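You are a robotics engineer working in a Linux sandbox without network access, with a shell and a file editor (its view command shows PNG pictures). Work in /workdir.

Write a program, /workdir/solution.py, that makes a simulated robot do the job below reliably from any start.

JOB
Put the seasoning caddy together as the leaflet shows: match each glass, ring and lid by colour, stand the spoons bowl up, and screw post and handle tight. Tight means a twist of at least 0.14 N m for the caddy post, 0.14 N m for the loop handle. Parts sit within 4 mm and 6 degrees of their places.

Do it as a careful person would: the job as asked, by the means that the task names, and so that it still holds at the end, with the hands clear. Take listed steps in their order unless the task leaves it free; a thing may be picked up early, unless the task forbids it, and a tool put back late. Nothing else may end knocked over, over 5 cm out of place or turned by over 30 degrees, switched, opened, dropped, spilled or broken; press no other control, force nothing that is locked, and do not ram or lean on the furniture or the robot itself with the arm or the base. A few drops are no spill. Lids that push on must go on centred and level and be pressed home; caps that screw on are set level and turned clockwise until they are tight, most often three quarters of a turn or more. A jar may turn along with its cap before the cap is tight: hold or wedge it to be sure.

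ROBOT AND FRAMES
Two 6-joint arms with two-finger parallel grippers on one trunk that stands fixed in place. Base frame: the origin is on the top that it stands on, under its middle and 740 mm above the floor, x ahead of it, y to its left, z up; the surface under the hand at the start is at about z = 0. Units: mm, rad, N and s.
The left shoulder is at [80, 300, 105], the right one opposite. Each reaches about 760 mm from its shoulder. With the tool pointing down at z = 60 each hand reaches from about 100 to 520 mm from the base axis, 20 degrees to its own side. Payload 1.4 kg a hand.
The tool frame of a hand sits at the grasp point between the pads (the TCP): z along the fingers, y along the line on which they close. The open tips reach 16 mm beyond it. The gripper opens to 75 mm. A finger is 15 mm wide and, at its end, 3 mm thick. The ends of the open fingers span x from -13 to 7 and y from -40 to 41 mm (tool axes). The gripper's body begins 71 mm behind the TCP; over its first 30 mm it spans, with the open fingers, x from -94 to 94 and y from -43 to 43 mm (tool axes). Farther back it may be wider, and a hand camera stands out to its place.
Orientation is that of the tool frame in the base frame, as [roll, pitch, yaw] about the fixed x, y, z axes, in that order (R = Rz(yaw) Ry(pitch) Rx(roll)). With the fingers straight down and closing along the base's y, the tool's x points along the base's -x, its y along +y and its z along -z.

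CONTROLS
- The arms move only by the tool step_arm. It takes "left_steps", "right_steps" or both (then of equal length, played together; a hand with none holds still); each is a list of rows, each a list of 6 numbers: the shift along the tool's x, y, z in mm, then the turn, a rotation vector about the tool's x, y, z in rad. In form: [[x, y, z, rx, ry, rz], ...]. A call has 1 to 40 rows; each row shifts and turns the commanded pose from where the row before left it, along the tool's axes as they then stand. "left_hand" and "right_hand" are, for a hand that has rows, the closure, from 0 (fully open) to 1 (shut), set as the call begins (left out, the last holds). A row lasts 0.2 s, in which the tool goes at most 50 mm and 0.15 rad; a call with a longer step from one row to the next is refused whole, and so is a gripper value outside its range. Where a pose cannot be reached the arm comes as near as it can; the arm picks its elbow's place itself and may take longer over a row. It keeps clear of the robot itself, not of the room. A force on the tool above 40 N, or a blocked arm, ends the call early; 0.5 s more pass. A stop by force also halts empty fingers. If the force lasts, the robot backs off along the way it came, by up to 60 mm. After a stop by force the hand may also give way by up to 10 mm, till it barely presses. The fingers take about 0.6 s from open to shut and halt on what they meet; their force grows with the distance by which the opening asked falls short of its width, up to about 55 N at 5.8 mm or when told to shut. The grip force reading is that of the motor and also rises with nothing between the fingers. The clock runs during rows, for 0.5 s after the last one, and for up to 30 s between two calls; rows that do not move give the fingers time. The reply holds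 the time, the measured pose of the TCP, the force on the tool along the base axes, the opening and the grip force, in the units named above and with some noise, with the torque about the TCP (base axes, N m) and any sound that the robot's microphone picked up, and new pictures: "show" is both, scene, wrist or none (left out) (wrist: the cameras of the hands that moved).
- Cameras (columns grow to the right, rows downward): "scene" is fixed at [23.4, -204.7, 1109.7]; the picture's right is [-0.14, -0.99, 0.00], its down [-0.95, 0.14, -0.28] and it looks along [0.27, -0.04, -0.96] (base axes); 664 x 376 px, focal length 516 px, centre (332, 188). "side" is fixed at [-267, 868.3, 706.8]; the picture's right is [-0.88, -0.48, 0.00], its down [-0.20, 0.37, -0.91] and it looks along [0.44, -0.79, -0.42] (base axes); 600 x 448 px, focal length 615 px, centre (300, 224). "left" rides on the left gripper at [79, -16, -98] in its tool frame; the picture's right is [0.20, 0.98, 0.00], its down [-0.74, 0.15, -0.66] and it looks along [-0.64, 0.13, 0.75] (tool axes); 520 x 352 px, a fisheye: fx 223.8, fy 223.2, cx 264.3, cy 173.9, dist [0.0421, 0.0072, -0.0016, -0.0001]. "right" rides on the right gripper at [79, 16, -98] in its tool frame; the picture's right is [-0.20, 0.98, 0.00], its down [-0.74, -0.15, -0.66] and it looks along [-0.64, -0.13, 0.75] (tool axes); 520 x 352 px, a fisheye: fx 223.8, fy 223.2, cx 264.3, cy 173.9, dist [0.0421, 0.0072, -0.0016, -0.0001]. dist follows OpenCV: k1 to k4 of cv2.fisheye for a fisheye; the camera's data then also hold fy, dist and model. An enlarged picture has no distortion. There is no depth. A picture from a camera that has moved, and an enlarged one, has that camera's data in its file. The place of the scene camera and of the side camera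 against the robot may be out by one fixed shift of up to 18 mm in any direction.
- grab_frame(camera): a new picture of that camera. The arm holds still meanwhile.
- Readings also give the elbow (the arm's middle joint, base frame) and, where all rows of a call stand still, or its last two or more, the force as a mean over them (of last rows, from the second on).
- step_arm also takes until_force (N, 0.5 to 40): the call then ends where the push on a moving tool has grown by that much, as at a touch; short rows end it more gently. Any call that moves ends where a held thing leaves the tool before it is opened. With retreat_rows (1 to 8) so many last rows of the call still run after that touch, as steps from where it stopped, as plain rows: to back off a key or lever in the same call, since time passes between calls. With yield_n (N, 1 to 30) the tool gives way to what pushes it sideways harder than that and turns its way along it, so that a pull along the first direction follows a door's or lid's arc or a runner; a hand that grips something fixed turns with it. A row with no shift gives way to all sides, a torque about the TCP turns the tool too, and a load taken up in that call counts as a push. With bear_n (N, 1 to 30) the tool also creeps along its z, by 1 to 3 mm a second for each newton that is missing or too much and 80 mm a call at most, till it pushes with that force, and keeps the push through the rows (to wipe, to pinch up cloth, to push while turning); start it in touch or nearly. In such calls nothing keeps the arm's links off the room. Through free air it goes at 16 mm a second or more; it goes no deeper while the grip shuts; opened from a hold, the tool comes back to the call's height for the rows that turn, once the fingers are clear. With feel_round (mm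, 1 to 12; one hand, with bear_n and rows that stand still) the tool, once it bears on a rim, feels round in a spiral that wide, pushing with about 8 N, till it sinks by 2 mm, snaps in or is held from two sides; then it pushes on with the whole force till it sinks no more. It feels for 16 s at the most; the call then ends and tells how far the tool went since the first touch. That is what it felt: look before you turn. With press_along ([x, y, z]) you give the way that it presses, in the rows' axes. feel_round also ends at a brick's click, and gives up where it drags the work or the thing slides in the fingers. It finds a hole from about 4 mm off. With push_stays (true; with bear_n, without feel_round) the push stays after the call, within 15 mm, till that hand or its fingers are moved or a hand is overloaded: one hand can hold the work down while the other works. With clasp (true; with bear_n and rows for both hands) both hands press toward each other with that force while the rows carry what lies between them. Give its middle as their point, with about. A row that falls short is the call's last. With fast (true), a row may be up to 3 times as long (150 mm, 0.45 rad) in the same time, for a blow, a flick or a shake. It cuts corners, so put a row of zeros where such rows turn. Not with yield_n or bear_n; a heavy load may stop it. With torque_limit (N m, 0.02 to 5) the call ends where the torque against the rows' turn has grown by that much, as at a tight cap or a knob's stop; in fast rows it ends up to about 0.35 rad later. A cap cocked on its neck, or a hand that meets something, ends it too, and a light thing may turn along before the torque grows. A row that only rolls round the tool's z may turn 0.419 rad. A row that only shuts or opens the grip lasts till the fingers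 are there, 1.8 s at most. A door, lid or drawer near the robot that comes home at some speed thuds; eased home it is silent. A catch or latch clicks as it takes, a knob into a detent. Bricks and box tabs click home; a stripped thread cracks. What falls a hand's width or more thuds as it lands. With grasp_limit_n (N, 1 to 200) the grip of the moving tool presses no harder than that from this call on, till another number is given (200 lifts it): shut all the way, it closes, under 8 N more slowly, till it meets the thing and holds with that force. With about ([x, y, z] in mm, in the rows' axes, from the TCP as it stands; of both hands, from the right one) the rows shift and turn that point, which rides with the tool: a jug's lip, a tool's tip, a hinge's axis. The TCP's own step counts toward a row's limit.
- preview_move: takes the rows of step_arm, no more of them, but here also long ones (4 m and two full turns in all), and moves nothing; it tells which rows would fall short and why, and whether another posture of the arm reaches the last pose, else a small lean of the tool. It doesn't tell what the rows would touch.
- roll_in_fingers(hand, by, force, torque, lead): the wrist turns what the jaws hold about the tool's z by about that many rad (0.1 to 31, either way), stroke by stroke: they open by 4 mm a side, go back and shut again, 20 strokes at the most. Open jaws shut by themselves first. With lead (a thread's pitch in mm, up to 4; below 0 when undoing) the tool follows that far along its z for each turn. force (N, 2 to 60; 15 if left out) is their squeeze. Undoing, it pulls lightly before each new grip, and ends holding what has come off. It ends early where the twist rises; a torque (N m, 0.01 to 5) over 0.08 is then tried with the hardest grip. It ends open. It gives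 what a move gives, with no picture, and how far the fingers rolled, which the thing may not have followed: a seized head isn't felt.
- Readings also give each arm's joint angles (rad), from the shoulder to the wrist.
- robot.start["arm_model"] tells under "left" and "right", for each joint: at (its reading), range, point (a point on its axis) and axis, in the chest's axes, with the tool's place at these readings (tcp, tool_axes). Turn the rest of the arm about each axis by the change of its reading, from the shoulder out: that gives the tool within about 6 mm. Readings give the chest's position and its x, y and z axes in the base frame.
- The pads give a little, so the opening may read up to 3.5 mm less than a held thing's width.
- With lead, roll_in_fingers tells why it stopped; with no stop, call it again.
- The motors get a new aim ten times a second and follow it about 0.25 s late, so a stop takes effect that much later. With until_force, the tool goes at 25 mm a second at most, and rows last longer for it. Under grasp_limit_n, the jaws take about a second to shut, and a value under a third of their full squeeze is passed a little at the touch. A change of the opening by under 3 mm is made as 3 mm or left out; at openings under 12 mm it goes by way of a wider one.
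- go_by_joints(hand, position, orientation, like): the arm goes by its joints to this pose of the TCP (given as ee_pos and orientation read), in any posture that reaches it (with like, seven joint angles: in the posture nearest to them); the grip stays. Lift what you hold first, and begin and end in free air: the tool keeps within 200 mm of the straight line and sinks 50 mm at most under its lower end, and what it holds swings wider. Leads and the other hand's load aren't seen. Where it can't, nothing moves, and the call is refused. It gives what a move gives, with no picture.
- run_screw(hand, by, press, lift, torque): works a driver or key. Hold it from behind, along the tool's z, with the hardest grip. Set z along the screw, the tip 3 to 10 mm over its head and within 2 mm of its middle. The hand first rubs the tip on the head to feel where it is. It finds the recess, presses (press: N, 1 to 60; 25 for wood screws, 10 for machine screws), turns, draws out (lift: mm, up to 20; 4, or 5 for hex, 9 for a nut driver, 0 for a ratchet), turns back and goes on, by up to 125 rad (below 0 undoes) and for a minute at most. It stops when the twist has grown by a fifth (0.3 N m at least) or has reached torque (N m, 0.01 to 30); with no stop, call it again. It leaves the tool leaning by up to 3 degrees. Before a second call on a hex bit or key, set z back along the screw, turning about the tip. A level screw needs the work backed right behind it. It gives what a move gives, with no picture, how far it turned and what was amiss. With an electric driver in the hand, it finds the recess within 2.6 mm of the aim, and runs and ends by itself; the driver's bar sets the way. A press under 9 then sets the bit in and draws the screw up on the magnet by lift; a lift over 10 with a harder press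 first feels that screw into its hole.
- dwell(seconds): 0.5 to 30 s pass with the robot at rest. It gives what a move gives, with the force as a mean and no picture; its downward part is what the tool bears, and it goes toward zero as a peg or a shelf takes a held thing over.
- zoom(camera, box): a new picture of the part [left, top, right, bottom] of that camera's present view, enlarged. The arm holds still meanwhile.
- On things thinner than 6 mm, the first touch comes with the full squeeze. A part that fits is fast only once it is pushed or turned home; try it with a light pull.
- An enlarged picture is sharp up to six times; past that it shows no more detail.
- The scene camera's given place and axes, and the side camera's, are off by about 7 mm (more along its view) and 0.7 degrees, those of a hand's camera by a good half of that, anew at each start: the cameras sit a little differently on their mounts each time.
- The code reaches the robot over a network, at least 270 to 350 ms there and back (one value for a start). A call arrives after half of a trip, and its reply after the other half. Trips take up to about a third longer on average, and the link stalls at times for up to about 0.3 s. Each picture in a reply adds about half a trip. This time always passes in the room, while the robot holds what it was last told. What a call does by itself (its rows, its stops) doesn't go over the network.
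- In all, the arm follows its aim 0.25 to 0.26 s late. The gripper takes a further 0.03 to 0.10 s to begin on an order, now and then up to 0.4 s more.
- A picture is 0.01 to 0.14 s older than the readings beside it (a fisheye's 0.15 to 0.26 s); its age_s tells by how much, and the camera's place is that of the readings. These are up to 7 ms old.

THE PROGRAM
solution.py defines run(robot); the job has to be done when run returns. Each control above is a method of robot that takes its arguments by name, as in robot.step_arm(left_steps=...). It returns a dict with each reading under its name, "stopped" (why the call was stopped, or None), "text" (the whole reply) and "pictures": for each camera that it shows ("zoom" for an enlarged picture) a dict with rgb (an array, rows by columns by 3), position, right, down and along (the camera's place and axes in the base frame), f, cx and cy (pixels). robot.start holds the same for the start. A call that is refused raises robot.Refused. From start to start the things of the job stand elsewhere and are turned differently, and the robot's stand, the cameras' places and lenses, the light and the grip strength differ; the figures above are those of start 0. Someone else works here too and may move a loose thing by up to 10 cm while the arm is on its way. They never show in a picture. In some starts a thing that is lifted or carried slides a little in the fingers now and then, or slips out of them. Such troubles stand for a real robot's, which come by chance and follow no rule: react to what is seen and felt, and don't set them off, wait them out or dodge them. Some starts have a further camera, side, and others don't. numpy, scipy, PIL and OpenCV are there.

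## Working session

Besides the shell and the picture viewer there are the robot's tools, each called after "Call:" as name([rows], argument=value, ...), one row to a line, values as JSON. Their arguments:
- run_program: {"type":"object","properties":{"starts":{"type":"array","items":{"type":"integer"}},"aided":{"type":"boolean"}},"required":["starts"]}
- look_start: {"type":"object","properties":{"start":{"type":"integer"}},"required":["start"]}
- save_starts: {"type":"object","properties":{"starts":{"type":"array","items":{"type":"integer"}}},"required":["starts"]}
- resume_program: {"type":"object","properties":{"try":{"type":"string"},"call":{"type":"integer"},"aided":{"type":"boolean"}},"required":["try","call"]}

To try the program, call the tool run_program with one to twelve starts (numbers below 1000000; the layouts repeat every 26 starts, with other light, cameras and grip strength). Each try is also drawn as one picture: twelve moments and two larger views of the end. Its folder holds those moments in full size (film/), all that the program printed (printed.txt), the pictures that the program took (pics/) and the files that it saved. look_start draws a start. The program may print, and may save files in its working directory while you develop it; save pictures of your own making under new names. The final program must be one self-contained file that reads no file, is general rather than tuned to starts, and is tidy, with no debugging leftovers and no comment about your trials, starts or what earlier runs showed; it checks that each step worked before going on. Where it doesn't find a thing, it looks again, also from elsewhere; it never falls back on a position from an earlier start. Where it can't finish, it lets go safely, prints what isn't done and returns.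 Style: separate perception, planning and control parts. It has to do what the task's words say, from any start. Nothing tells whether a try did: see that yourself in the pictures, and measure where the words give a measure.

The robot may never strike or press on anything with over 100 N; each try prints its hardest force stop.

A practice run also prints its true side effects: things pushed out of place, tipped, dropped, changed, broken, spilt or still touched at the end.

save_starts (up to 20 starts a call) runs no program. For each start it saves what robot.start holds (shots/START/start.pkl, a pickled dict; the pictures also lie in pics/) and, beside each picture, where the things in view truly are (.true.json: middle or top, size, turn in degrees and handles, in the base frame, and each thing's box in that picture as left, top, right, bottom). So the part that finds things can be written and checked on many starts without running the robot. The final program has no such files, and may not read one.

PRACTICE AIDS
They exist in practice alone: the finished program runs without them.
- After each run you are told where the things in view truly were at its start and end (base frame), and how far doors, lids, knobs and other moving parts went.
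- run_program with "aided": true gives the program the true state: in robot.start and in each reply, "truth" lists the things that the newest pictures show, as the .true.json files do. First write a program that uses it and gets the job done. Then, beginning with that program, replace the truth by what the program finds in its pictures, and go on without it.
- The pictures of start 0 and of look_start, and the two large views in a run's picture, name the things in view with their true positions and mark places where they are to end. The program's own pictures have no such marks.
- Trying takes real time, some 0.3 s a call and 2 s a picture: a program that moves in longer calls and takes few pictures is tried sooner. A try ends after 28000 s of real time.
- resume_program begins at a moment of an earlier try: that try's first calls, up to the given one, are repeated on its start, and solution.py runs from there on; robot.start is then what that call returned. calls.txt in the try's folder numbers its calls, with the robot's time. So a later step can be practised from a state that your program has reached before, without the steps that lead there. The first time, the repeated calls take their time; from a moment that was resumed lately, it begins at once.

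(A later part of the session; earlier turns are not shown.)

```bash
cd /workdir && cat src/20_shapes.py src/30_vision.py
```

```text
# ======================================================================================
# Models of the parts
# ======================================================================================

# Materials; from STEEL on their colour is too changeable to vouch for an edge.
(TABLE, WOOD, RED, GREEN, YELLOW, WHITE, HOLE, HAND,
 STEEL, CHILLI, SUGAR, VINEGAR, FISH_SAUCE, MIRROR) = MATERIALS = range(14)
COLOURS = {"red": RED, "white": WHITE, "green": GREEN, "yellow": YELLOW}
FILLINGS = {RED: CHILLI, WHITE: SUGAR, GREEN: VINEGAR, YELLOW: FISH_SAUCE}


class Lathe:
    """A solid of revolution. The profile runs up the outside and holds (radius, height,
    material up to the next point); frame places the solid's axes in the part."""

    def __init__(self, profile, frame=np.eye(4), squash=1.0):
        self.rigid = frame
        self.frame = frame @ np.diag([1.0, squash, 1.0, 1.0])
        self.to_own = inverse(self.frame)
        corners = np.array([point[:2] for point in profile], float)
        self.start, self.end = corners[:-1], corners[1:]
        self.materials = np.array([point[2] for point in profile[:-1]])
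        self.low, self.high = np.minimum(self.start, self.end), np.maximum(self.start, self.end)

    def cast(self, eye, rays):
        """Where each ray first meets the solid, in ray lengths, and the material there."""
        x, y, z = apply(self.to_own, eye)
        dx, dy, dz = (rays @ self.to_own[:3, :3].T).T[:, :, None]
        widening, rise = (self.end - self.start).T
        flat = np.abs(rise) < 1e-6
        slope = widening / np.where(flat, 1.0, rise)
        radius = self.start[:, 0] + slope * (z - self.start[:, 1])
        a = dx**2 + dy**2 - (slope * dz)**2
        b = dx * x + dy * y - radius * slope * dz
        with np.errstate(all="ignore"):
            root = np.sqrt(b**2 - a * (x**2 + y**2 - radius**2))
            depth = (self.start[:, 1] - z) / dz
            reach = np.hypot(x + depth * dx, y + depth * dy)
            hit = flat & (depth > 0) & (reach >= self.low[:, 0]) & (reach <= self.high[:, 0])
            depth = np.where(hit, depth, np.inf)
            for other in ((-b - root) / a, (-b + root) / a):
                height = z + other * dz
                hit = ~flat & (other > 0) & (height >= self.low[:, 1]) & (height <= self.high[:, 1])
                depth = np.where(hit & (other < depth), other, depth)
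        return depth.min(axis=1), self.materials[depth.argmin(axis=1)]

    def outline(self, eye, spacing):
        """Points and tangents of the lines that may show as edges from the eye."""
        eye = apply(self.to_own, eye)
        widening, rise = (self.end - self.start).T
        points, tangents = [], []
        for k, (radius, height) in enumerate(self.start):
            if radius > 0:
                angle = np.linspace(0, 2 * math.pi, max(12, int(6.3 * radius / spacing)), False)
                cos, sin = np.cos(angle), np.sin(angle)
                facing = [rise[n] * (eye[0] * cos + eye[1] * sin - radius)
                          > widening[n] * (eye[2] - height) for n in (k - 1, k)]
                border = self.materials[k - 1] != self.materials[k]
                shows = (facing[0] != facing[1]) | (border & facing[0])
                points.append(np.c_[radius * cos, radius * sin, height + 0 * cos][shows])
                tangents.append(np.c_[-sin, cos, 0 * cos][shows])
            if abs(rise[k]) > 1e-6:
                slope = widening[k] / rise[k]
                cosine = (radius + slope * (eye[2] - height)) / (norm(eye[:2]) + 1e-9)
                count = round(abs(rise[k]) / spacing) if abs(cosine) < 1 else 0
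                for side in (-1, 1) if count else ():
                    angle = math.atan2(eye[1], eye[0]) + side * math.acos(cosine)
                    out = np.array([math.cos(angle), math.sin(angle), 0.0])
                    along = slope * out + [0, 0, 1]
                    points.append(radius * out + [0, 0, height]
                                  + np.outer((np.arange(count) + 0.5) / count * rise[k], along))
                    tangents.append(np.tile(along, (count, 1)))
        return apply(self.frame, np.vstack(points)), np.vstack(tangents) @ self.frame[:3, :3].T

    def surface(self):
        """Points spread over the surface, and their materials."""
        points, materials = [], []
        for start, end, material in zip(self.start, self.end, self.materials):
            count = math.ceil(norm(end - start) / 12)
            for share in (np.arange(count) + 0.5) / count:
                radius, height = start + share * (end - start)
                angle = np.linspace(0, 2 * math.pi, int(np.clip(radius / 1.8, 3, 16)), False)
                points += [(radius * math.cos(a), radius * math.sin(a), height) for a in angle]
                materials += [material] * len(angle)
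        return apply(self.frame, points), np.array(materials)

    def distance(self, points):
        """Distance to the solid, taken as a stack of full discs."""
        own = apply(inverse(self.rigid), points)
        radius, height = norm(own[:, :2])[:, None], own[:, 2:]
        walls = self.end[:, 1] > self.start[:, 1]
        out = radius - self.high[walls, 0]
        beyond = np.maximum(self.low[walls, 1] - height, height - self.high[walls, 1])
        return np.where((out > 0) & (beyond > 0), np.hypot(out, beyond),
                        np.maximum(out, beyond)).min(axis=1)


class Block:
    """A convex solid of one material, given by its corners."""

    def __init__(self, corners, material):
        self.corners, self.material = np.array(corners, float), material
        hull = ConvexHull(self.corners)
        self.planes, self.faces = hull.equations, hull.simplices
        self.creases = [(face, other, *np.intersect1d(self.faces[face], self.faces[other]))
                        for face, others in enumerate(hull.neighbors)
                        for other in others if other > face]

    def cast(self, eye, rays):
        closing = rays @ self.planes[:, :3].T
        with np.errstate(all="ignore"):
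            depth = -(self.planes @ np.r_[eye, 1]) / closing
        enter = np.where(closing < 0, depth, 0).max(axis=1)
        leave = np.where(closing > 0, depth, np.inf).min(axis=1)
        return np.where(enter < leave, enter, np.inf), np.full(len(rays), self.material)

    def outline(self, eye, spacing):
        facing = self.planes @ np.r_[eye, 1] > 0
        points, tangents = [np.empty((0, 3))], [np.empty((0, 3))]
        for face, other, first, last in self.creases:
            if facing[face] != facing[other]:
                along = self.corners[last] - self.corners[first]
                count = math.ceil(norm(along) / spacing)
                points.append(self.corners[first]
                              + np.outer((np.arange(count) + 0.5) / count, along))
                tangents.append(np.tile(unit(along), (count, 1)))
        return np.vstack(points), np.vstack(tangents)

    def surface(self):
        shares = np.array([(a, b, 9 - a - b) for a in (1, 4, 7) for b in (1, 4, 7) if a + b < 9])
        points = (shares / 9 @ self.corners[self.faces]).reshape(-1, 3)
        return points, np.full(len(points), self.material)

    def distance(self, points):
        return (points @ self.planes[:, :3].T + self.planes[:, 3]).max(axis=1)


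class Shape:
    """A rigid part made of several solids."""

    def __init__(self, *solids):
        self.solids = solids
        surfaces = [solid.surface() for solid in solids]
        self.points, self.materials = (np.concatenate(column) for column in zip(*surfaces))
        extent = np.vstack([self.points] + [s.corners for s in solids if isinstance(s, Block)])
        self.centre = (extent.min(axis=0) + extent.max(axis=0)) / 2
        self.radius = norm(extent - self.centre).max() + 3

    def cast(self, eye, rays):
        depth, material = np.full(len(rays), np.inf), np.full(len(rays), TABLE)
        near = np.flatnonzero(norm(np.cross(unit(rays), self.centre - eye)) < self.radius)
        for solid in self.solids if len(near) else ():
            own_depth, own_material = solid.cast(eye, rays[near])
            closer = own_depth < depth[near]
            depth[near[closer]], material[near[closer]] = own_depth[closer], own_material[closer]
        return depth, material

    def outline(self, eye, spacing):
        lines = [solid.outline(eye, spacing) for solid in self.solids]
        return (np.vstack(column) for column in zip(*lines))

    def distance(self, points):
        return np.min([solid.distance(points) for solid in self.solids], axis=0)


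def box(length, width, height, material):
    return Block(list(itertools.product((-length / 2, length / 2), (-width / 2, width / 2),
                                        (0, height))), material)


def ring_solid(colour, place):
    corners = [(28.6, 24), (33, 24), (33, 36), (30.3, 36), (28.6, 34.3), (28.6, 24)]
    return Lathe([(*corner, colour) for corner in corners], shift(*place))


def tube_solid(place):
    return Lathe([(0, 0, MIRROR), (10.5, 0, MIRROR), (10.5, 38, WHITE), (6.5, 38, WHITE),
                  (5, 36.3, HOLE), (5, 3, HOLE), (0, 3, HOLE)], shift(*place))


def glass_shape(colour):
    filling = FILLINGS[colour]
    return Shape(Lathe([(0, 8.2, filling), (22.4, 8.2, filling), (24.4, 57, filling),
                        (0, 57, filling)]),
                 Lathe([(26.9, 59.2, colour), (27.3, 59.2, colour), (27.3, 73.8, colour),
                        (26.9, 73.8, colour), (26.9, 59.2, colour)]))


def lid_shape(colour):
    corners = [(0, 0), (23, 0), (23, 7), (28.5, 7), (28.5, 10), (9.5, 16), (9.5, 27), (7.5, 29),
               (0, 29)]
    return Shape(Lathe([(*corner, colour) for corner in corners]))


def fingers_shape(opening):
    """Both fingers in tool axes, as slices that are each convex."""
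    solids = []
    for side in (-1, 1):
        sections = [[(x, side * (opening / 2 + y), z)
                     for x, y in ((near, 0), (far, 0), (far, thin), (near, thick))]
                    for z, near, far, thick, thin in FINGER]
        solids += [Block(lower + upper, HAND) for lower, upper in zip(sections, sections[1:])]
    return Shape(*solids)


# Cross-sections of a finger: z, x of its camera side and far side, thickness at these two.
FINGER = ((16, 6.5, -6.4, 2.8, 2), (-8, 6.5, -23.6, 7, 2), (-34, 6.5, -42.5, 16.6, 2.5),
          (-56, 6.5, -92, 25, 8))
GRIP_POINT = np.array([1.0, 0.0, 13.0])
PALM = Shape(Block(list(itertools.product((-94, 8), (-62, 62), (-90, -54))), HAND))

FOOT_TOP, STUD_TOP, HUB_TOP, TUBE_TOP, RING_TOP = 16.0, 80.0, 52.0, 38.0, 36.0
GLASS_TOP, PLUG_DEPTH, POST_SHOULDER, POST_TOP, LOOP_CENTRE = 76.0, 7.0, 52.0, 64.0, 47.0
STAND_TOP, STAND_PLACE, RACK_TOP, RACK_FLOOR, TUBE_FLOOR = 12.0, 47.5, 32.0, 5.0, 3.0
RINGS = {"red": (33, 33), "white": (33, -33), "green": (-33, 33), "yellow": (-33, -33)}
TUBES = ((64, 0), (0, 64), (0, -64), (-64, 0))
RACK_HOLES = (-90, -30, 30, 90)

FOOT = Shape(Lathe([(0, 0, WOOD), (86.8, 0, WOOD), (86.8, 13.6, WOOD), (84.3, FOOT_TOP, WOOD),
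                    (3.9, FOOT_TOP, MIRROR), (3.9, 68, STEEL), (3.9, 79, STEEL),
                    (3, STUD_TOP, STEEL), (0, STUD_TOP, STEEL)]))
FRAME = Shape(*(ring_solid(COLOURS[colour], place) for colour, place in RINGS.items()),
              *(tube_solid(place) for place in TUBES),
              Lathe([(4.4, 0, MIRROR), (13.5, 0, MIRROR), (13.5, HUB_TOP, WHITE),
                     (4.4, HUB_TOP, HOLE), (4.4, 0, HOLE)]))
POST = Shape(Lathe([(0, 0, MIRROR), (10.85, 0, MIRROR), (10.85, 49.5, MIRROR),
                    (9.3, POST_SHOULDER, STEEL), (3.9, POST_SHOULDER, MIRROR), (3.9, 63, MIRROR),
                    (3, POST_TOP, STEEL), (0, POST_TOP, STEEL)]))
HANDLE = Shape(Lathe([(0, 0, MIRROR), (10.9, 0, MIRROR), (10.9, 14, STEEL), (6.9, 21, STEEL),
                      (0, 21, STEEL)]),
               Lathe([(24.4 + 4.5 * math.cos(a), 4.5 * math.sin(a), STEEL)
                      for a in np.linspace(0, 2 * math.pi, 17)],
                     shift(z=LOOP_CENTRE) @ turn("x", math.pi / 2), squash=1.02))
SPOON = Shape(Lathe([(0, 0, WOOD), (4.35, 0, WOOD), (4.35, 69, WOOD), (2, 70, MIRROR),
                     (2, 85, MIRROR), (0, 85, MIRROR)]),
              Lathe([(11 * math.sin(a), 99.3 - 15.8 * math.cos(a), MIRROR)
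                     for a in np.linspace(0, math.pi, 13)], squash=0.26))
STAND = Shape(box(178, 75, STAND_TOP, WOOD))
RACK = Shape(box(234, 60, RACK_TOP, WOOD))
LEAFLET = Shape(Block([(x + back, y, z) for x, z in ((0, 0), (147, 266)) for y in (-209, 209)
                       for back in (0, 3)], WHITE))


# ======================================================================================
# Perception: pictures, and models fitted to their edges
# ======================================================================================

def soft(value, width):
    """Smooth step from 0 to 1 where the value passes zero."""
    return 0.5 + 0.5 * np.tanh(value / (2 * width))


def sample(image, pixels):
    pixels = np.asarray(pixels, np.float32) - 0.5
    return cv2.remap(image, pixels, None, cv2.INTER_LINEAR, borderMode=cv2.BORDER_REPLICATE)


def colour_tones(rgb):
    """Redness, blueness and brightness, each as a logarithm."""
    red, green, blue = cv2.split(np.log(rgb + np.float32(8)))
    return np.dstack([red - green, blue - green, green])


def table_tone(rgb, otherwise=(-0.28, 0.0, 4.85)):
    """Colour tone of the blue-green table, which serves as the picture's white balance."""
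    tones = colour_tones(rgb[::3, ::3].astype(np.float32)).reshape(-1, 3)
    table = tones[(tones[:, 0] < -0.12) & (tones[:, 0] > -0.6) & (np.abs(tones[:, 1]) < 0.17)]
    return np.median(table, axis=0) if len(table) > 0.06 * len(tones) else np.array(otherwise)


def material_maps(rgb, table):
    """For each material, how well each pixel's colour fits it."""
    red, blue, bright = cv2.split((colour_tones(rgb) - table).astype(np.float32))
    maps = np.zeros((len(MATERIALS),) + red.shape, np.float32)
    grey = soft(red - 0.12, 0.03) * soft(0.44 - red, 0.04) * soft(0.16 - np.abs(blue), 0.04)
    maps[TABLE] = soft(0.13 - np.abs(red), 0.03) * soft(0.15 - np.abs(blue), 0.04)
    maps[WOOD] = (soft(red - 0.33, 0.04) * soft(1.05 - red, 0.06) * soft(-blue - 0.1, 0.03)
                  * soft(blue + 0.58, 0.05))
    maps[RED] = soft(red - 0.7, 0.1) * soft(blue + 0.2, 0.05)
    maps[GREEN] = soft(0.05 - red, 0.05) * soft(-blue - 0.22, 0.05)
    maps[YELLOW] = soft(red - 0.2, 0.05) * soft(-blue - 0.55, 0.07) * soft(0.8 - red, 0.06)
    maps[WHITE] = maps[STEEL] = maps[SUGAR] = grey * soft(bright - 0.12, 0.07)
    maps[CHILLI] = soft(red - 0.55, 0.05) * soft(-blue - 0.31, 0.03) * soft(-bright - 0.15, 0.07)
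    maps[VINEGAR] = soft(0.33 - red, 0.04) * soft(red + 0.15, 0.06) * soft(-blue - 0.2, 0.04)
    maps[FISH_SAUCE] = (soft(red - 0.34, 0.02) * soft(1.0 - red, 0.06) * soft(blue + 0.31, 0.03)
                        * soft(-bright, 0.07))
    maps[HOLE] = soft(-bright - 0.75, 0.1)
    maps[HAND] = grey * soft(-bright, 0.07)
    return maps


class Lens:
    """Pinhole or fisheye projection from camera axes to pixels."""

    def __init__(self, focal, centre, size, distortion=None):
        self.focal, self.centre = np.array(focal, float), np.array(centre, float)
        self.size, self.distortion = np.array(size), distortion

    @classmethod
    def of(cls, picture):
        return cls((picture["f"], picture.get("fy", picture["f"])), (picture["cx"], picture["cy"]),
                   picture["rgb"].shape[1::-1], picture.get("dist"))

    def project(self, points):
        if self.distortion is None:
            return points[..., :2] / np.maximum(points[..., 2:], 1e-3) * self.focal + self.centre
        across = norm(points[..., :2]) + 1e-9
        angle = np.arctan2(across, points[..., 2])
        bent = angle * np.polyval([*self.distortion[::-1], 1], angle**2)
        return points[..., :2] * (bent / across)[..., None] * self.focal + self.centre

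    def shows(self, pixels, border=3):
        return ((pixels > border) & (pixels < self.size - border)).all(axis=-1)


class View:
    """A picture, prepared for finding edges between materials."""

    def __init__(self, rgb, lens, table):
        self.rgb, self.lens, self.table = rgb, lens, table
        self.smooth = cv2.GaussianBlur(rgb.astype(np.float32), (0, 0), 0.8)
        self.stack = np.vstack(material_maps(self.smooth, table))

    def reduced(self, factor):
        if factor == 1:
            return self
        rgb = cv2.resize(self.rgb, None, fx=1 / factor, fy=1 / factor, interpolation=cv2.INTER_AREA)
        lens = Lens(self.lens.focal / factor, self.lens.centre / factor, rgb.shape[1::-1],
                    self.lens.distortion)
        return View(rgb, lens, self.table)

    def without(self, scene):
        """A copy that is blind to the colours of these (shape, pose in camera axes) pairs."""
        keep = np.ones(self.rgb.shape[:2], np.uint8)
        for shape, pose in scene:
            points = apply(pose, shape.points * 1.1 - shape.centre * 0.1)
            if points[:, 2].min() > 20:
                cv2.fillConvexPoly(keep, cv2.convexHull(self.lens.project(points).astype(np.int32)), 0)
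        view = copy.copy(self)
        view.stack = self.stack * np.tile(keep, (len(MATERIALS), 1))
        return view

    def likeness(self, materials, pixels):
        """How much the pixels (one row for each material given) look like that material."""
        pixels = np.clip(pixels, 1, self.lens.size - 1)
        pixels[..., 1] += materials[:, None] * self.lens.size[1]
        return sample(self.stack, pixels)

    def evidence(self, edges, pixels, reach):
        """Colour contrast across the edges at the pixels (a row for each edge), and the
        agreement, from 0 to 1, of the colours on its two sides with the model."""
        normal = edges.normals[:, None].astype(np.float32)
        pixels = pixels.astype(np.float32)
        contrast = norm(sample(self.smooth, pixels + reach * normal)
                        - sample(self.smooth, pixels - reach * normal))
        before, after = pixels - 2.5 * normal, pixels + 2.5 * normal
        inner = self.likeness(edges.inner, before) * (1 - self.likeness(edges.inner, after))
        outer = self.likeness(edges.outer, after) * (1 - self.likeness(edges.outer, before))
        vague = ((edges.inner >= STEEL) | (edges.inner == edges.outer))[:, None]
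        trust = np.where(vague | (edges.outer != TABLE)[:, None], 0.7, 0.25)
        agreement = np.maximum(np.maximum(inner, trust * outer), np.where(vague, 0.3, 0.03))
        return contrast, agreement * self.lens.shows(pixels)


def paste_tile(mosaic, lens, picture):
    """Draws an enlarged picture into a mosaic of the same camera, at the mosaic's brightness."""
    own = Lens.of(picture)
    scale = lens.focal / own.focal
    matrix = np.c_[np.diag(scale), lens.centre - 0.5 - scale * (own.centre - 0.5)]
    size = tuple(int(side) for side in lens.size)
    tile = cv2.warpAffine(picture["rgb"], matrix, size, borderMode=cv2.BORDER_REPLICATE)
    inside = cv2.warpAffine(np.ones(own.size[::-1], np.float32), matrix, size) > 0.99
    gain = np.median(mosaic[inside]) / max(np.median(tile[inside]), 1)
    mosaic[inside] = np.clip(tile[inside] * gain, 0, 255)


@dataclass
class Edges:
    """Points on a part's visible edges, with the materials on their two sides."""
    points: np.ndarray
    pixels: np.ndarray
    normals: np.ndarray
    inner: np.ndarray
    outer: np.ndarray


def cast_rays(scene, rays):
    """Nearest hit of camera rays on (shape, pose in camera axes) pairs."""
    depth, material = np.full(len(rays), np.inf), np.full(len(rays), TABLE)
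    for shape, pose in scene:
        own_depth, own_material = shape.cast(-pose[:3, 3] @ pose[:3, :3], rays @ pose[:3, :3])
        material = np.where(own_depth < depth, own_material, material)
        depth = np.minimum(depth, own_depth)
    return depth, material


def visible_edges(lens, shape, pose, scene, spacing=4.0):
    """The edges that a part at this pose (camera axes) shows among the other things."""
    pixel_size = norm(apply(pose, shape.centre)) / lens.focal[0]
    points, tangents = shape.outline(inverse(pose)[:3, 3], spacing * pixel_size)
    rays = apply(pose, points)
    inside = lens.shows(lens.project(rays)) & (rays[:, 2] > 0)
    points, rays, tangents = points[inside], rays[inside], tangents[inside] @ pose[:3, :3].T
    aside = unit(np.cross(tangents, rays)) * norm(rays)[:, None] / lens.focal[0]
    level = 1 - 0.7 / norm(rays)
    (depth_a, material_a), (depth_b, material_b) = (
        cast_rays([(shape, pose)], rays + sign * aside) for sign in (1, -1))
    flip = depth_a < depth_b
    aside[flip] *= -1
    inner, outer = np.where(flip, material_a, material_b), np.where(flip, material_b, material_a)
    far = np.maximum(depth_a, depth_b)
    keep = np.flatnonzero((far > level) & (inner != outer))
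    behind, background = cast_rays(scene, rays[keep] + 2 * aside[keep])
    outer[keep] = np.where(behind < far[keep], background, outer[keep])
    covered = np.minimum(behind, cast_rays(scene, rays[keep] - 2 * aside[keep])[0])
    keep = keep[covered > level[keep] - 3 / norm(rays[keep])]
    pixels = lens.project(rays[keep])
    normals = unit(lens.project(rays[keep] + 0.01 * tangents[keep]) - pixels) @ [[0, -1], [1, 0]]
    normals *= np.sign(((lens.project(rays[keep] + aside[keep]) - pixels) * normals).sum(1))[:, None]
    return Edges(points[keep], pixels, normals, inner[keep], outer[keep])


def edge_motion(lens, edges, pose):
    """How far each edge moves along its normal for a small step of the part."""
    moved = lens.project(apply(pose @ twist(np.eye(6) * 1e-4), edges.points))
    return ((moved - edges.pixels) * edges.normals).sum(axis=-1).T / 1e-4


@dataclass
class Fit:
    """What one picture says of a part's pose in camera axes.

    quality is the share of the model's edges that were found. information and pull describe
    the measurement alone, as a Gaussian over steps from the fitted pose."""
    pose: np.ndarray
    quality: float = 0.0
    information: np.ndarray = None
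    pull: np.ndarray = None


def rough_fit(view, shape, pose, covariance, scene):
    """Tries many poses drawn from the expected spread and closes in on the best one."""
    random = np.random.default_rng(0)
    root = np.linalg.cholesky(covariance)
    best = np.zeros((1, 6))
    for count, spread in ((5000, 1.5), (2000, 0.35), (1000, 0.12)):
        centre = pose @ twist(root @ best[0])
        edges = visible_edges(view.lens, shape, centre, scene, spacing=3.0)
        if len(edges.points) < 8:
            return centre
        few = random.permutation(len(edges.points))[:110]
        edges = Edges(*(column[few] for column in vars(edges).values()))
        draws = best[random.integers(len(best), size=count)] + spread * random.normal(size=(count, 6))
        draws[:len(best)] = best
        pixels = view.lens.project(apply(pose @ twist(draws @ root.T), edges.points))
        contrast, agreement = view.evidence(edges, pixels.swapaxes(0, 1), 1.5)
        score = (agreement * contrast / (contrast + 25)).mean(axis=0)
        best = draws[np.argsort(0.01 * score.max() * (draws**2).sum(axis=1) - score)[:12]]
    return pose @ twist(root @ best[0])


def match_edges(view, edges, tolerance):
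    """Offset along its normal to the picture edge that suits each model edge, and its weight."""
    offsets = np.arange(-2.5 * tolerance - 1, 2.5 * tolerance + 1.01, 0.5)
    pixels = edges.pixels[:, None] + edges.normals[:, None] * offsets[:, None]
    contrast, agreement = view.evidence(edges, pixels, 0.5)
    before, here, after = contrast[:, :-2], contrast[:, 1:-1], contrast[:, 2:]
    peak = (here >= before) & (here > after)
    exact = offsets[1:-1] + 0.25 * peak * (before - after) / np.minimum(
        before - 2 * here + after, -1e-6)
    weight = peak * agreement[:, 1:-1] * here / (here + 12) * np.exp(-0.5 * (exact / tolerance)**2)
    rows, best = np.arange(len(weight)), weight.argmax(axis=1)
    return exact[rows, best], weight[rows, best]


def fit_shape(view, shape, expected, covariance, scene):
    """Fits a part's model to the picture, near its expected pose (camera axes).

    A seventh unknown swells the outline evenly, so that blur does not pass for nearness."""
    edges = visible_edges(view.lens, shape, expected, scene)
    if len(edges.points) < 12:
        return Fit(expected)
    motion = edge_motion(view.lens, edges, expected)
    spread = math.sqrt(np.einsum("ij,jk,ik->i", motion, covariance, motion).max())
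    pose, tolerance = expected, max(2.0, 1.5 * spread)
    if spread > 3:
        size = shape.radius * view.lens.focal[0] / norm(apply(expected, shape.centre))
        factor = int(np.clip(min(size / 45, spread / 4), 1, 4))
        pose = rough_fit(view.reduced(factor), shape, expected, covariance, scene)
        tolerance = 2.0 + 1.5 * factor
    prior = np.zeros((7, 7))
    prior[:6, :6], prior[6, 6] = np.linalg.inv(covariance), 1 / 0.35**2
    for tolerance in np.geomspace(tolerance, 1.3, 3 + int(tolerance / 2.5)):
        edges = visible_edges(view.lens, shape, pose, scene)
        if len(edges.points) < 12:
            return Fit(expected)
        offsets, weights = match_edges(view, edges, tolerance)
        motion = np.c_[edge_motion(view.lens, edges, pose), np.ones(len(offsets))]
        noise = (0.25 * tolerance)**2 * max(1.0, weights.sum() / 25)
        strayed, step = np.r_[step_between(expected, pose), 0], np.zeros(7)
        for _ in range(6):
            misfit = offsets - motion @ step
            weighted = motion.T * weights / (1 + (misfit / (0.4 * tolerance))**2) / noise
            step = np.linalg.solve(weighted @ motion + prior, weighted @ offsets - prior @ strayed)
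        pose = pose @ twist(step[:6])
    needed = np.where((edges.inner >= STEEL) | (edges.inner == edges.outer), 0.06, 0.1)
    quality = np.mean((weights > needed) & (np.abs(misfit) < 1.0))
    joint = weighted @ motion
    information = joint[:6, :6] - np.outer(joint[6, :6], joint[6, :6]) / (joint[6, 6] + prior[6, 6])
    return Fit(pose, quality, information, weighted[:6] @ (offsets - motion @ step))


def colour_agreement(view, shape, pose, scene):
    """How well the colours in the picture suit a part at this pose (camera axes), 0 to 1."""
    rays = apply(pose, shape.points)
    pixels = view.lens.project(rays)
    depth, materials = cast_rays([(shape, pose)], rays)
    seen = (view.lens.shows(pixels) & (depth < cast_rays(scene, rays)[0])
            & ~np.isin(materials, (HOLE, MIRROR)))
    return view.likeness(materials[seen], pixels[seen, None]).mean() if seen.any() else 0.0


def colour_candidates(view, camera, shape, rests, area, count):
    """Places where the colours suit the part lying in one of the rest poses.

    area is (x_min, x_max, y_min, y_max). Gives up to count poses, the likeliest first."""
    random = np.random.default_rng(0)
    known = np.flatnonzero(~np.isin(shape.materials, (HOLE, MIRROR)))
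    known = known[np.resize(random.permutation(len(known)), 48)]
    stride = float(np.clip(shape.radius / 8, 4, 16))
    places = np.mgrid[area[0]:area[1]:stride, area[2]:area[3]:stride, 0:1].reshape(3, -1).T
    to_camera = inverse(camera)
    places = places[view.lens.shows(view.lens.project(apply(to_camera, places)))]
    materials, scores = shape.materials[known], []
    if not len(places):
        return []
    offsets = (places @ to_camera[:3, :3].T).astype(np.float32)

    def likeness(points):
        points = apply(to_camera, points).astype(np.float32)
        return np.concatenate([
            view.likeness(materials, view.lens.project(points[:, None] + part)).mean(axis=0)
            for part in np.array_split(offsets, len(offsets) // 20000 + 1)])

    for rest in rests:
        core, centre = apply(rest, shape.points[known]), apply(rest, shape.centre)
        outward = unit((core - centre) * [1, 1, 0])
        extent = ((apply(rest, shape.points) - centre) @ outward.T).max(axis=0)
        halo = core + outward * (extent + 14 - ((core - centre) * outward).sum(axis=1))[:, None]
        scores.append(likeness(core) - 0.8 * likeness(halo))
    score, best_rest, found = np.max(scores, axis=0), np.argmax(scores, axis=0), []
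    while len(found) < count and score.max() > 0.04:
        best = score.argmax()
        found.append(shift(*places[best]) @ rests[best_rest[best]])
        score[norm(places - places[best]) < max(25.0, 0.5 * shape.radius)] = 0
    return found
```

```bash
cd /workdir && cat devhooks.py build.py lg.sh; cat exp/e1.py exp/e2.py; ls runs/015_start3; cat runs/015_start3/log.txt | tail -40; cat runs/015_start3/trace.txt | tail -30
```

```text
# ---------------- dev hooks (not part of the final program) ----------------
import pickle, time, os, sys, traceback
np.set_printoptions(precision=2, suppress=True, linewidth=200)
class DevRobot:
    def __init__(s, robot): s.r=robot; s.start=robot.start; s.Refused=robot.Refused; s.n=0; s.truth={}; s.last=robot.start; s.clock=0
    def __getattr__(s, name):
        f=getattr(s.r,name)
        def call(**kw):
            t0=time.time();cpu=t0-DEV.get('t1',t0);s.n+=1; r=f(**kw); s.last=r; c0=s.clock; s.clock=r.get('clock',s.clock);DEV['t1']=time.time()
            for h in HANDS:
                if h+'_steps' in kw or kw.get('hand')==h:
                    a=DEV['job'].arms[h];rd=read_pose(r,h)
                    info=f"{h} rows {len(kw.get(h+'_steps',[]))} { {k:v for k,v in kw.items() if 'steps' not in k} } pos {rd[:3,3]} lag {rd[:3,3]-a.command[:3,3]} F {r[h+'_contact_force']} M {r[h+'_wrist_torque']} open {r[h+'_opening']}";break
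            else: info=kw.get('camera','')
            with open('trace.txt','a') as g: g.write(f"{s.n} {name} clock {s.clock} dt {s.clock-c0:.1f} real {DEV['t1']-t0:.1f} cpu {cpu:.1f} {info}\n")
            for line in r.get('text','').split('\n'):
                if not line.startswith(('left_','right_','clock','chest','truth')) and 'joints allow' not in line and name not in ('zoom','grab_frame'): print(f'   [{s.n}] TEXT',line[:300])
            for k in r:
                if 'sound' in k or 'heard' in k or 'micro' in k: print(f'   [{s.n}] SOUND',k,r[k])
            s.note(r)
            return r
        return call
    def note(s,r):
        if 'truth' in r and r.get('pictures'): s.truth=r['truth']
DEV={}
def dev_overlay(view,items,others):
    im=view.rgb.copy()
    for shape,pose in items:
        e=visible_edges(view.lens,shape,pose,[o for o in others if o[0] is not shape],5)
        if not len(e.points): continue
        o,w=match_edges(view,e,1.3)
        for p,ww,oo in zip(e.pixels,w,o): cv2.circle(im,tuple(int(v) for v in p*16-8),11,(255,0,255) if ww>.06 and abs(oo)<1.3 else (0,0,0),-1,cv2.LINE_AA,4)
    return im
def dev_truth(thing):
    alias={'red glass':'chilli','white glass':'sugar','yellow glass':'fish','green glass':'vinegar'}
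    n=alias.get(thing.name,thing.name.split()[0] if 'spoon ' in thing.name and 'rack' not in thing.name else thing.name)
    ts=[t for t in DEV['robot'].truth if n in t['name']]
    if not ts: return ''
    half={'foot':40,'ring frame':26,'post':32,'loop handle':39}.get(thing.name,38 if 'glass' in thing.name else 14.5 if 'lid' in thing.name else 57.5)
    c=apply(thing.pose,[0,0,half]);t=min(ts,key=lambda t:norm(c-t['centre']))
    return f"T{np.array(t['centre']).astype(int)} y{t['yaw']:.0f} t{t['tilt']:.0f} err{(c-t['centre']).round(1)}"
_fit_shape=fit_shape
def fit_shape(view,shape,expected,cov,scene):
    f=_fit_shape(view,shape,expected,cov,scene);DEV.setdefault('fits',[]).append((f,expected,cov,scene,shape));return f
_ca=colour_agreement
def colour_agreement(*a):
    v=_ca(*a);DEV.setdefault('cas',[]).append(v);return v
_print=print
def print(*a):
    with open('log.txt','a') as f: _print(*a,file=f)
def dev_wrap(name):
    orig=getattr(World,name)
    def wrapped(self,cam,view,thing,*a):
        DEV['fits']=[];DEV['cas']=[];before=thing.pose;t0=time.time();ok=orig(self,cam,view,thing,*a);n=DEV['robot'].n
        if DEV['fits']:
            f,exp,cov,scene,shape=max(DEV['fits'],key=lambda x:x[0].quality);d=step_between(exp,f.pose)
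            print(f"   [{n}] {name} {cam} {thing.name}: {'ok' if ok else 'NO'} q",' '.join('%.2f'%x[0].quality for x in DEV['fits']),*(['c',np.array(DEV['cas'])] if DEV['cas'] else []),'d',(thing.pose[:3,:3]@d[:3]).round(1),(d[3:]/DEG).round(1),'m%.0f'%(d@np.linalg.solve(cov,d)),'slant %.1f'%(slant_of(thing.pose)/DEG),dev_truth(thing))
            if DEV.get('view') is not view: DEV['view']=view;DEV['im']=view.rgb.copy()
            v=View.__new__(View);v.__dict__=dict(view.__dict__,rgb=DEV['im']);DEV['im']=dev_overlay(v,[(shape,f.pose)],scene)
            cv2.imwrite(f'v{n:04d}.jpg',DEV['im'][::-1,::-1,::-1] if cam in HANDS else DEV['im'][...,::-1],[1,88])
            DEV.setdefault('cases',[]).append(dict(n=n,name=thing.name,cam=cam,ok=ok,lens=vars(view.lens),table=view.table,exp=exp,cov=cov,pose=f.pose,q=f.quality,opening=self.openings.get(cam),mount=self.cameras[cam].local,
                camera=self.cameras[cam].pose,reading=self.tools[cam].reading if cam in HANDS else None,poses={t.name:t.pose for t in self.things if t.found},truth=DEV['robot'].truth))
        else: print(f"   [{n}] {name} {cam} {thing.name}: no candidates")
        return ok
    setattr(World,name,wrapped)
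dev_wrap('measure');dev_wrap('search')
class DevPickler(pickle.Pickler):
    def persistent_id(s,o):
        if isinstance(o,DevRobot): return ('robot',)
        if isinstance(o,type) and o.__name__ in globals() and globals()[o.__name__] is o: return ('class',o.__name__)
        if isinstance(o,Shape): return ('shape',[t.name for t in DEV['job'].world.things if t.shape is o][0])
        if isinstance(o,dict) and 'pictures' in o: return ('reply',{k:v for k,v in o.items() if k!='pictures'})
class DevUnpickler(pickle.Unpickler):
    def persistent_load(s,p):
        if p[0]=='robot': return DEV['robot']
        if p[0]=='class': return globals()[p[1]]
        if p[0]=='reply': return p[1]
        if 'fresh' not in DEV: DEV['fresh']=World(type('R',(),{'start':DEV['start0']})())
        return [t.shape for t in DEV['fresh'].things if t.name==p[1]][0]
def checkpoint(label):
    r=DEV['robot'];print(f'== checkpoint {label} at call {r.n}, clock {r.clock}, real {time.time()-DEV["t0"]:.0f}')
    with open(f'ck_{r.n:04d}.pkl','wb') as f:
        pickle.dump((r.n,DEV['start0']),f);DevPickler(f).dump(DEV['job'])
def dev_begin(robot):
    DEV.clear();DEV['robot']=r=DevRobot(robot);DEV['t0']=time.time();DEV['start0']=robot.start
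    if RESUME:
        import io,base64,zlib
        f=io.BytesIO(zlib.decompress(base64.b64decode(RESUME)));r.n,DEV['start0']=pickle.load(f);DEV['job']=DevUnpickler(f).load()
    else: DEV['job']=Job(r)
    return DEV['job']
def dev_end():
    pickle.dump(DEV.get('cases',[]),open('cases.pkl','wb'));print('real time %.0f'%(time.time()-DEV['t0']))
"""python3 build.py final | dev [exp file] [checkpoint file]"""
import sys,glob,base64,zlib
s=''.join(open(f).read() for f in sorted(glob.glob('/workdir/src/*.py')))
if sys.argv[1]=='dev':
    s+=open('/workdir/devhooks.py').read()
    ck=[a for a in sys.argv[2:] if a.endswith('.pkl')]
    s+='RESUME=%r\n'%(base64.b64encode(zlib.compress(open(ck[0],'rb').read())).decode() if ck else None)
    s+=open(([a for a in sys.argv[2:] if a.endswith('.py')]+['/workdir/exp/full.py'])[0]).read()
open('/workdir/solution.py','w').write(s);compile(s,'solution.py','exec');print(len(s.splitlines()),'lines')
#!/bin/bash
# lg.sh [run dir pattern]: compact log
d=$(ls -d runs/*${1}* | tail -1); echo $d
grep -v "search scene .*: ok" $d/log.txt | sed -E 's/ +/ /g; s/\[ /[/g; s/ \]/]/g; s/measure //; s/ok q/q/'
def run(robot):
    job=dev_begin(robot)
    try:
        job.clear_view();job.world.survey()
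        steps=list(job.steps())
        for k,step in enumerate(steps[:2]):
            checkpoint(step.part.name)
            t=job.plan(step);arm=job.arms[t.hand];job.take(step,t)
            if k==1:
                job.line_up(arm,step.seat,t.place_heading);job.dev=t;checkpoint('over stud');break
            job.insert(arm,step.seat,t.place_heading);job.release(arm,step,t)
    except Exception: print(traceback.format_exc())
    finally: dev_end()
def run(robot):
    job=dev_begin(robot)
    try:
        step=list(job.steps())[1];t=job.dev;arm=job.arms[t.hand];seat=step.seat;part=step.part;h=t.place_heading
        job.insert(arm,seat,h);job.release(arm,step,t);checkpoint('post on');job.screw(step,t.hand)
        arm,grip,swing=job.dev
        p=seat.position
        for k in range(8):
            c=shift(z=-15 if k==0 else 0)@arm.command;arm._drive([shift(*p)@turn('z',-b*DEG)@shift(*-p)@c for b in (1.5,3)])
            print('torque',arm.twist_torque,arm.force,'heading %.1f %.1f'%(heading_of(arm.pose)/DEG,heading_of(arm.command)/DEG))
            if k%2: job.inspect(arm,seat,part)
            if arm.twist_torque>.5: break
    except Exception: print(traceback.format_exc())
    finally: dev_end()
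calls.txt
cases.pkl
ck_0068.pkl
film
film.png
log.txt
pics
printed.txt
solution.py
trace.txt
v0061.jpg
v0063.jpg
v0065.jpg
v0068.jpg
v0070.jpg
v0073.jpg
   [61] measure left ring frame: ok q 0.89 d [ 0.3 -0.2 -0.4] [ 0. -0.  0.] m0 slant 0.3 T[385   2  42] y-79 t0 err[-3.5 -3.  -0.5]
   [61] measure left foot: ok q 0.90 d [ 0.1 -0.1  0.1] [ 0.1 -0.   0. ] m0 slant 0.1 T[385   2  40] y-104 t0 err[-4.3 -3.1  0. ]
   [61] measure left post: ok q 0.90 d [-0.1 -0.  -0. ] [ 0.4  0.  -0. ] m0 slant 0.2 T[383   2 136] y-92 t1 err[-2.9 -2.5 -0.2]
offset [-0.55  0.54 35.72] slant 0.2 force [-0.8  0.9 -2.1]
   [63] measure left ring frame: ok q 0.87 d [-0.2 -0.4 -0.1] [-0.  0. -0.] m0 slant 0.3 T[385   2  42] y-79 t0 err[-3.6 -3.2 -0.5]
   [63] measure left foot: ok q 0.95 d [-0.2 -0.2  0.2] [ 0.   0.1 -0. ] m0 slant 0.1 T[385   2  40] y-104 t0 err[-4.4 -3.3  0. ]
   [63] measure left post: ok q 0.81 d [-0.2  0.  -0.1] [ 0.6  0.  -0. ] m1 slant 0.2 T[384   2 118] y-91 t1 err[-3.1 -3.  -0.9]
offset [ 0.25  0.14 17.02] slant 0.2 force [ 1.9 -0.3 -0.9]
   [64] TEXT stopped in row 6 (left hand): the force on the tool changed by as much as was asked; the commanded pose now lies on the row's line, as far along as the tool got
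pressed to 4.2 force [-1.5  0.7 -0.6]
   [65] measure left ring frame: ok q 0.87 d [-0.   0.7 -0.3] [0.1 0.  0. ] m1 slant 0.3 T[385   2  42] y-79 t0 err[-3.7 -3.3 -0.5]
   [65] measure left foot: ok q 0.99 d [0.  0.1 0. ] [ 0.1  0.1 -0. ] m0 slant 0.1 T[385   2  40] y-104 t0 err[-4.3 -3.4  0. ]
   [65] measure left post: ok q 0.84 d [-0.5  0.2  0. ] [ 0.8 -0.3  0.1] m1 slant 0.2 T[385   2 105] y-91 t0 err[-3.7 -3.  -0.5]
offset [0.54 0.21 4.43] slant 0.2 force [-1.5  0.7 -0.6]
   [68] measure left ring frame: ok q 0.86 d [ 0.1 -0.5 -0.1] [-0.  -0.1 -0.1] m0 slant 0.3 T[385   2  42] y-79 t0 err[-3.4 -3.2 -0.5]
   [68] measure left foot: ok q 0.95 d [ 0.1 -0.2  0.1] [ 0.1  0.2 -0. ] m1 slant 0.1 T[385   2  40] y-104 t0 err[-4.1 -3.3  0. ]
   [68] measure left post: ok q 0.83 d [-1.   2.  -1.1] [ 0.7 -0.3  0. ] m5 slant 0.4 T[385   2 105] y-91 t0 err[-2.8 -3.3 -1.5]
offset [ 1.16 -0.15  3.5 ] slant 0.4 force [-1.2  0.6 -0.7]
== checkpoint post on at call 68, clock 165.1, real 33
swing left [  15.     26.98 -113.08]
   [70] measure left foot: ok q 0.94 d [ 1.4 -1.2 -0.5] [-0.2 -0.2 -0. ] m1 slant 0.1 T[385   2  40] y-104 t0 err[-4.  -3.2  0. ]
   [70] measure left post: ok q 0.76 d [-0.7  0.1  0.1] [-0.4 -0.6 -0. ] m2 slant 0.1 T[385   2 105] y-91 t0 err[-3.4 -3.4 -0.9]
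   [73] measure left foot: ok q 0.93 d [ 0.1 -0.3 -0.7] [ 0.  -0.  -0.1] m1 slant 0.1 T[385   2  40] y-104 t0 err[-4.4 -3.3  0. ]
   [73] measure left post: ok q 0.78 d [-0.4  0.3 -0.3] [-0.1 -0.4 -0. ] m1 slant 0.1 T[385   2 105] y-91 t0 err[-4.  -3.3 -0.7]
grip error [-15.56 -28.15 -16.62   0.15  -0.06  -0.05]
width 0.0 43.8
Traceback (most recent call last):
  File "solution.py", line 1883, in run
    job.insert(arm,seat,h);job.release(arm,step,t);checkpoint('post on');job.screw(step,t.hand)
                                                                         ~~~~~~~~~^^^^^^^^^^^^^
  File "solution.py", line 1768, in screw
    self.shut(arm, part, grip, step.squeeze)
    ~~~~~~~~~^^^^^^^^^^^^^^^^^^^^^^^^^^^^^^^
  File "solution.py", line 1673, in shut
    raise Trouble(f"the fingers shut to {width:.0f} mm on the {part.name}")
<run_path>.Trouble: the fingers shut to 0 mm on the post

real time 67
60 step_arm clock 152.8 dt 152.8 real 2.3 cpu 0.0 left rows 2 {} pos [382.5  -0.2 149.3] lag [-0.63  0.52 -0.46] F [-0.8, 0.9, -2.1] M [0.01, -0.01, 0.02] open 20.5
61 zoom clock 152.8 dt 0.0 real 1.8 cpu 0.0 left
62 step_arm clock 157.4 dt 4.6 real 7.2 cpu 0.7 left rows 12 {} pos [383.   -1.1 130.7] lag [-0.3  -0.11 -0.06] F [1.9, -0.3, -0.9] M [0.02, 0.03, 0.0] open 20.5
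63 zoom clock 157.4 dt 0.0 real 2.3 cpu 0.0 left
64 step_arm clock 160.6 dt 3.2 real 5.5 cpu 0.6 left rows 7 {'until_force': 5} pos [383.6  -0.8 117.9] lag [ 0.34  0.75 17.16] F [-1.5, 0.7, -0.6] M [-0.06, -0.08, 0.06] open 20.5
65 zoom clock 160.6 dt 0.0 real 3.5 cpu 0.0 left
66 step_arm clock 163.0 dt 2.4 real 3.7 cpu 0.6 left rows 1 {'left_hand': 0.5866666666666667} pos [385.   -2.6 118.2] lag [ 1.85 -1.17  0.54] F [0.8, 0.6, 0.2] M [-0.02, -0.01, 0.0] open 30.6
67 step_arm clock 165.1 dt 2.1 real 2.2 cpu 0.0 left rows 6 {} pos [385.5  -2.5 179.5] lag [ 0.82 -0.23  1.28] F [-1.2, 0.6, -0.7] M [-0.02, -0.03, 0.0] open 30.6
68 zoom clock 165.1 dt 0.0 real 2.0 cpu 0.0 left
69 step_arm clock 169.3 dt 4.2 real 4.4 cpu 0.8 left rows 10 {'left_hand': 0.41333333333333333} pos [430.1 -63.8 259.2] lag [0.36 2.7  2.76] F [-1.1, 1.3, -2.2] M [-0.06, -0.01, -0.01] open 43.6
70 zoom clock 169.3 dt 0.0 real 3.5 cpu 0.0 left
71 step_arm clock 174.2 dt 4.9 real 5.0 cpu 0.3 left rows 16 {} pos [427.8 -41.7 173.5] lag [ 2.4   0.07 -1.85] F [0.7, -0.6, 0.4] M [0.02, 0.03, 0.01] open 43.6
72 step_arm clock 176.9 dt 2.7 real 2.7 cpu 0.0 left rows 9 {} pos [424.7 -42.1 178.5] lag [-0.7  -0.33  3.15] F [1.1, -0.7, 0.8] M [0.0, 0.02, 0.0] open 43.6
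73 zoom clock 176.9 dt 0.0 real 1.9 cpu 0.0 left
74 step_arm clock 179.6 dt 2.7 real 2.5 cpu 0.5 left rows 4 {'until_force': 14} pos [418.5 -35.5 167.1] lag [ 0.54 -0.1  -0.94] F [-0.6, 1.0, -0.2] M [0.01, 0.03, 0.02] open 43.6
75 step_arm clock 184.4 dt 4.8 real 7.6 cpu 0.0 left rows 19 {'until_force': 14} pos [406.2 -22.5 141.3] lag [ 22.96 -19.98  22.37] F [2.4, -2.9, 6.2] M [0.09, 0.01, -0.01] open 43.3
76 step_arm clock 185.5 dt 1.1 real 2.0 cpu 0.0 left rows 1 {} pos [405.8 -22.9 141.3] lag [ 22.56 -20.38  28.37] F [3.4, -3.2, 8.9] M [0.13, 0.13, -0.04] open 43.3
77 step_arm clock 187.3 dt 1.8 real 3.2 cpu 0.0 left rows 1 {'grasp_limit_n': 45, 'left_hand': 1.0} pos [395.4 -12.1 129.4] lag [12.16 -9.58 16.47] F [0.5, -0.1, 2.6] M [-0.01, 0.01, -0.02] open 0.0
```

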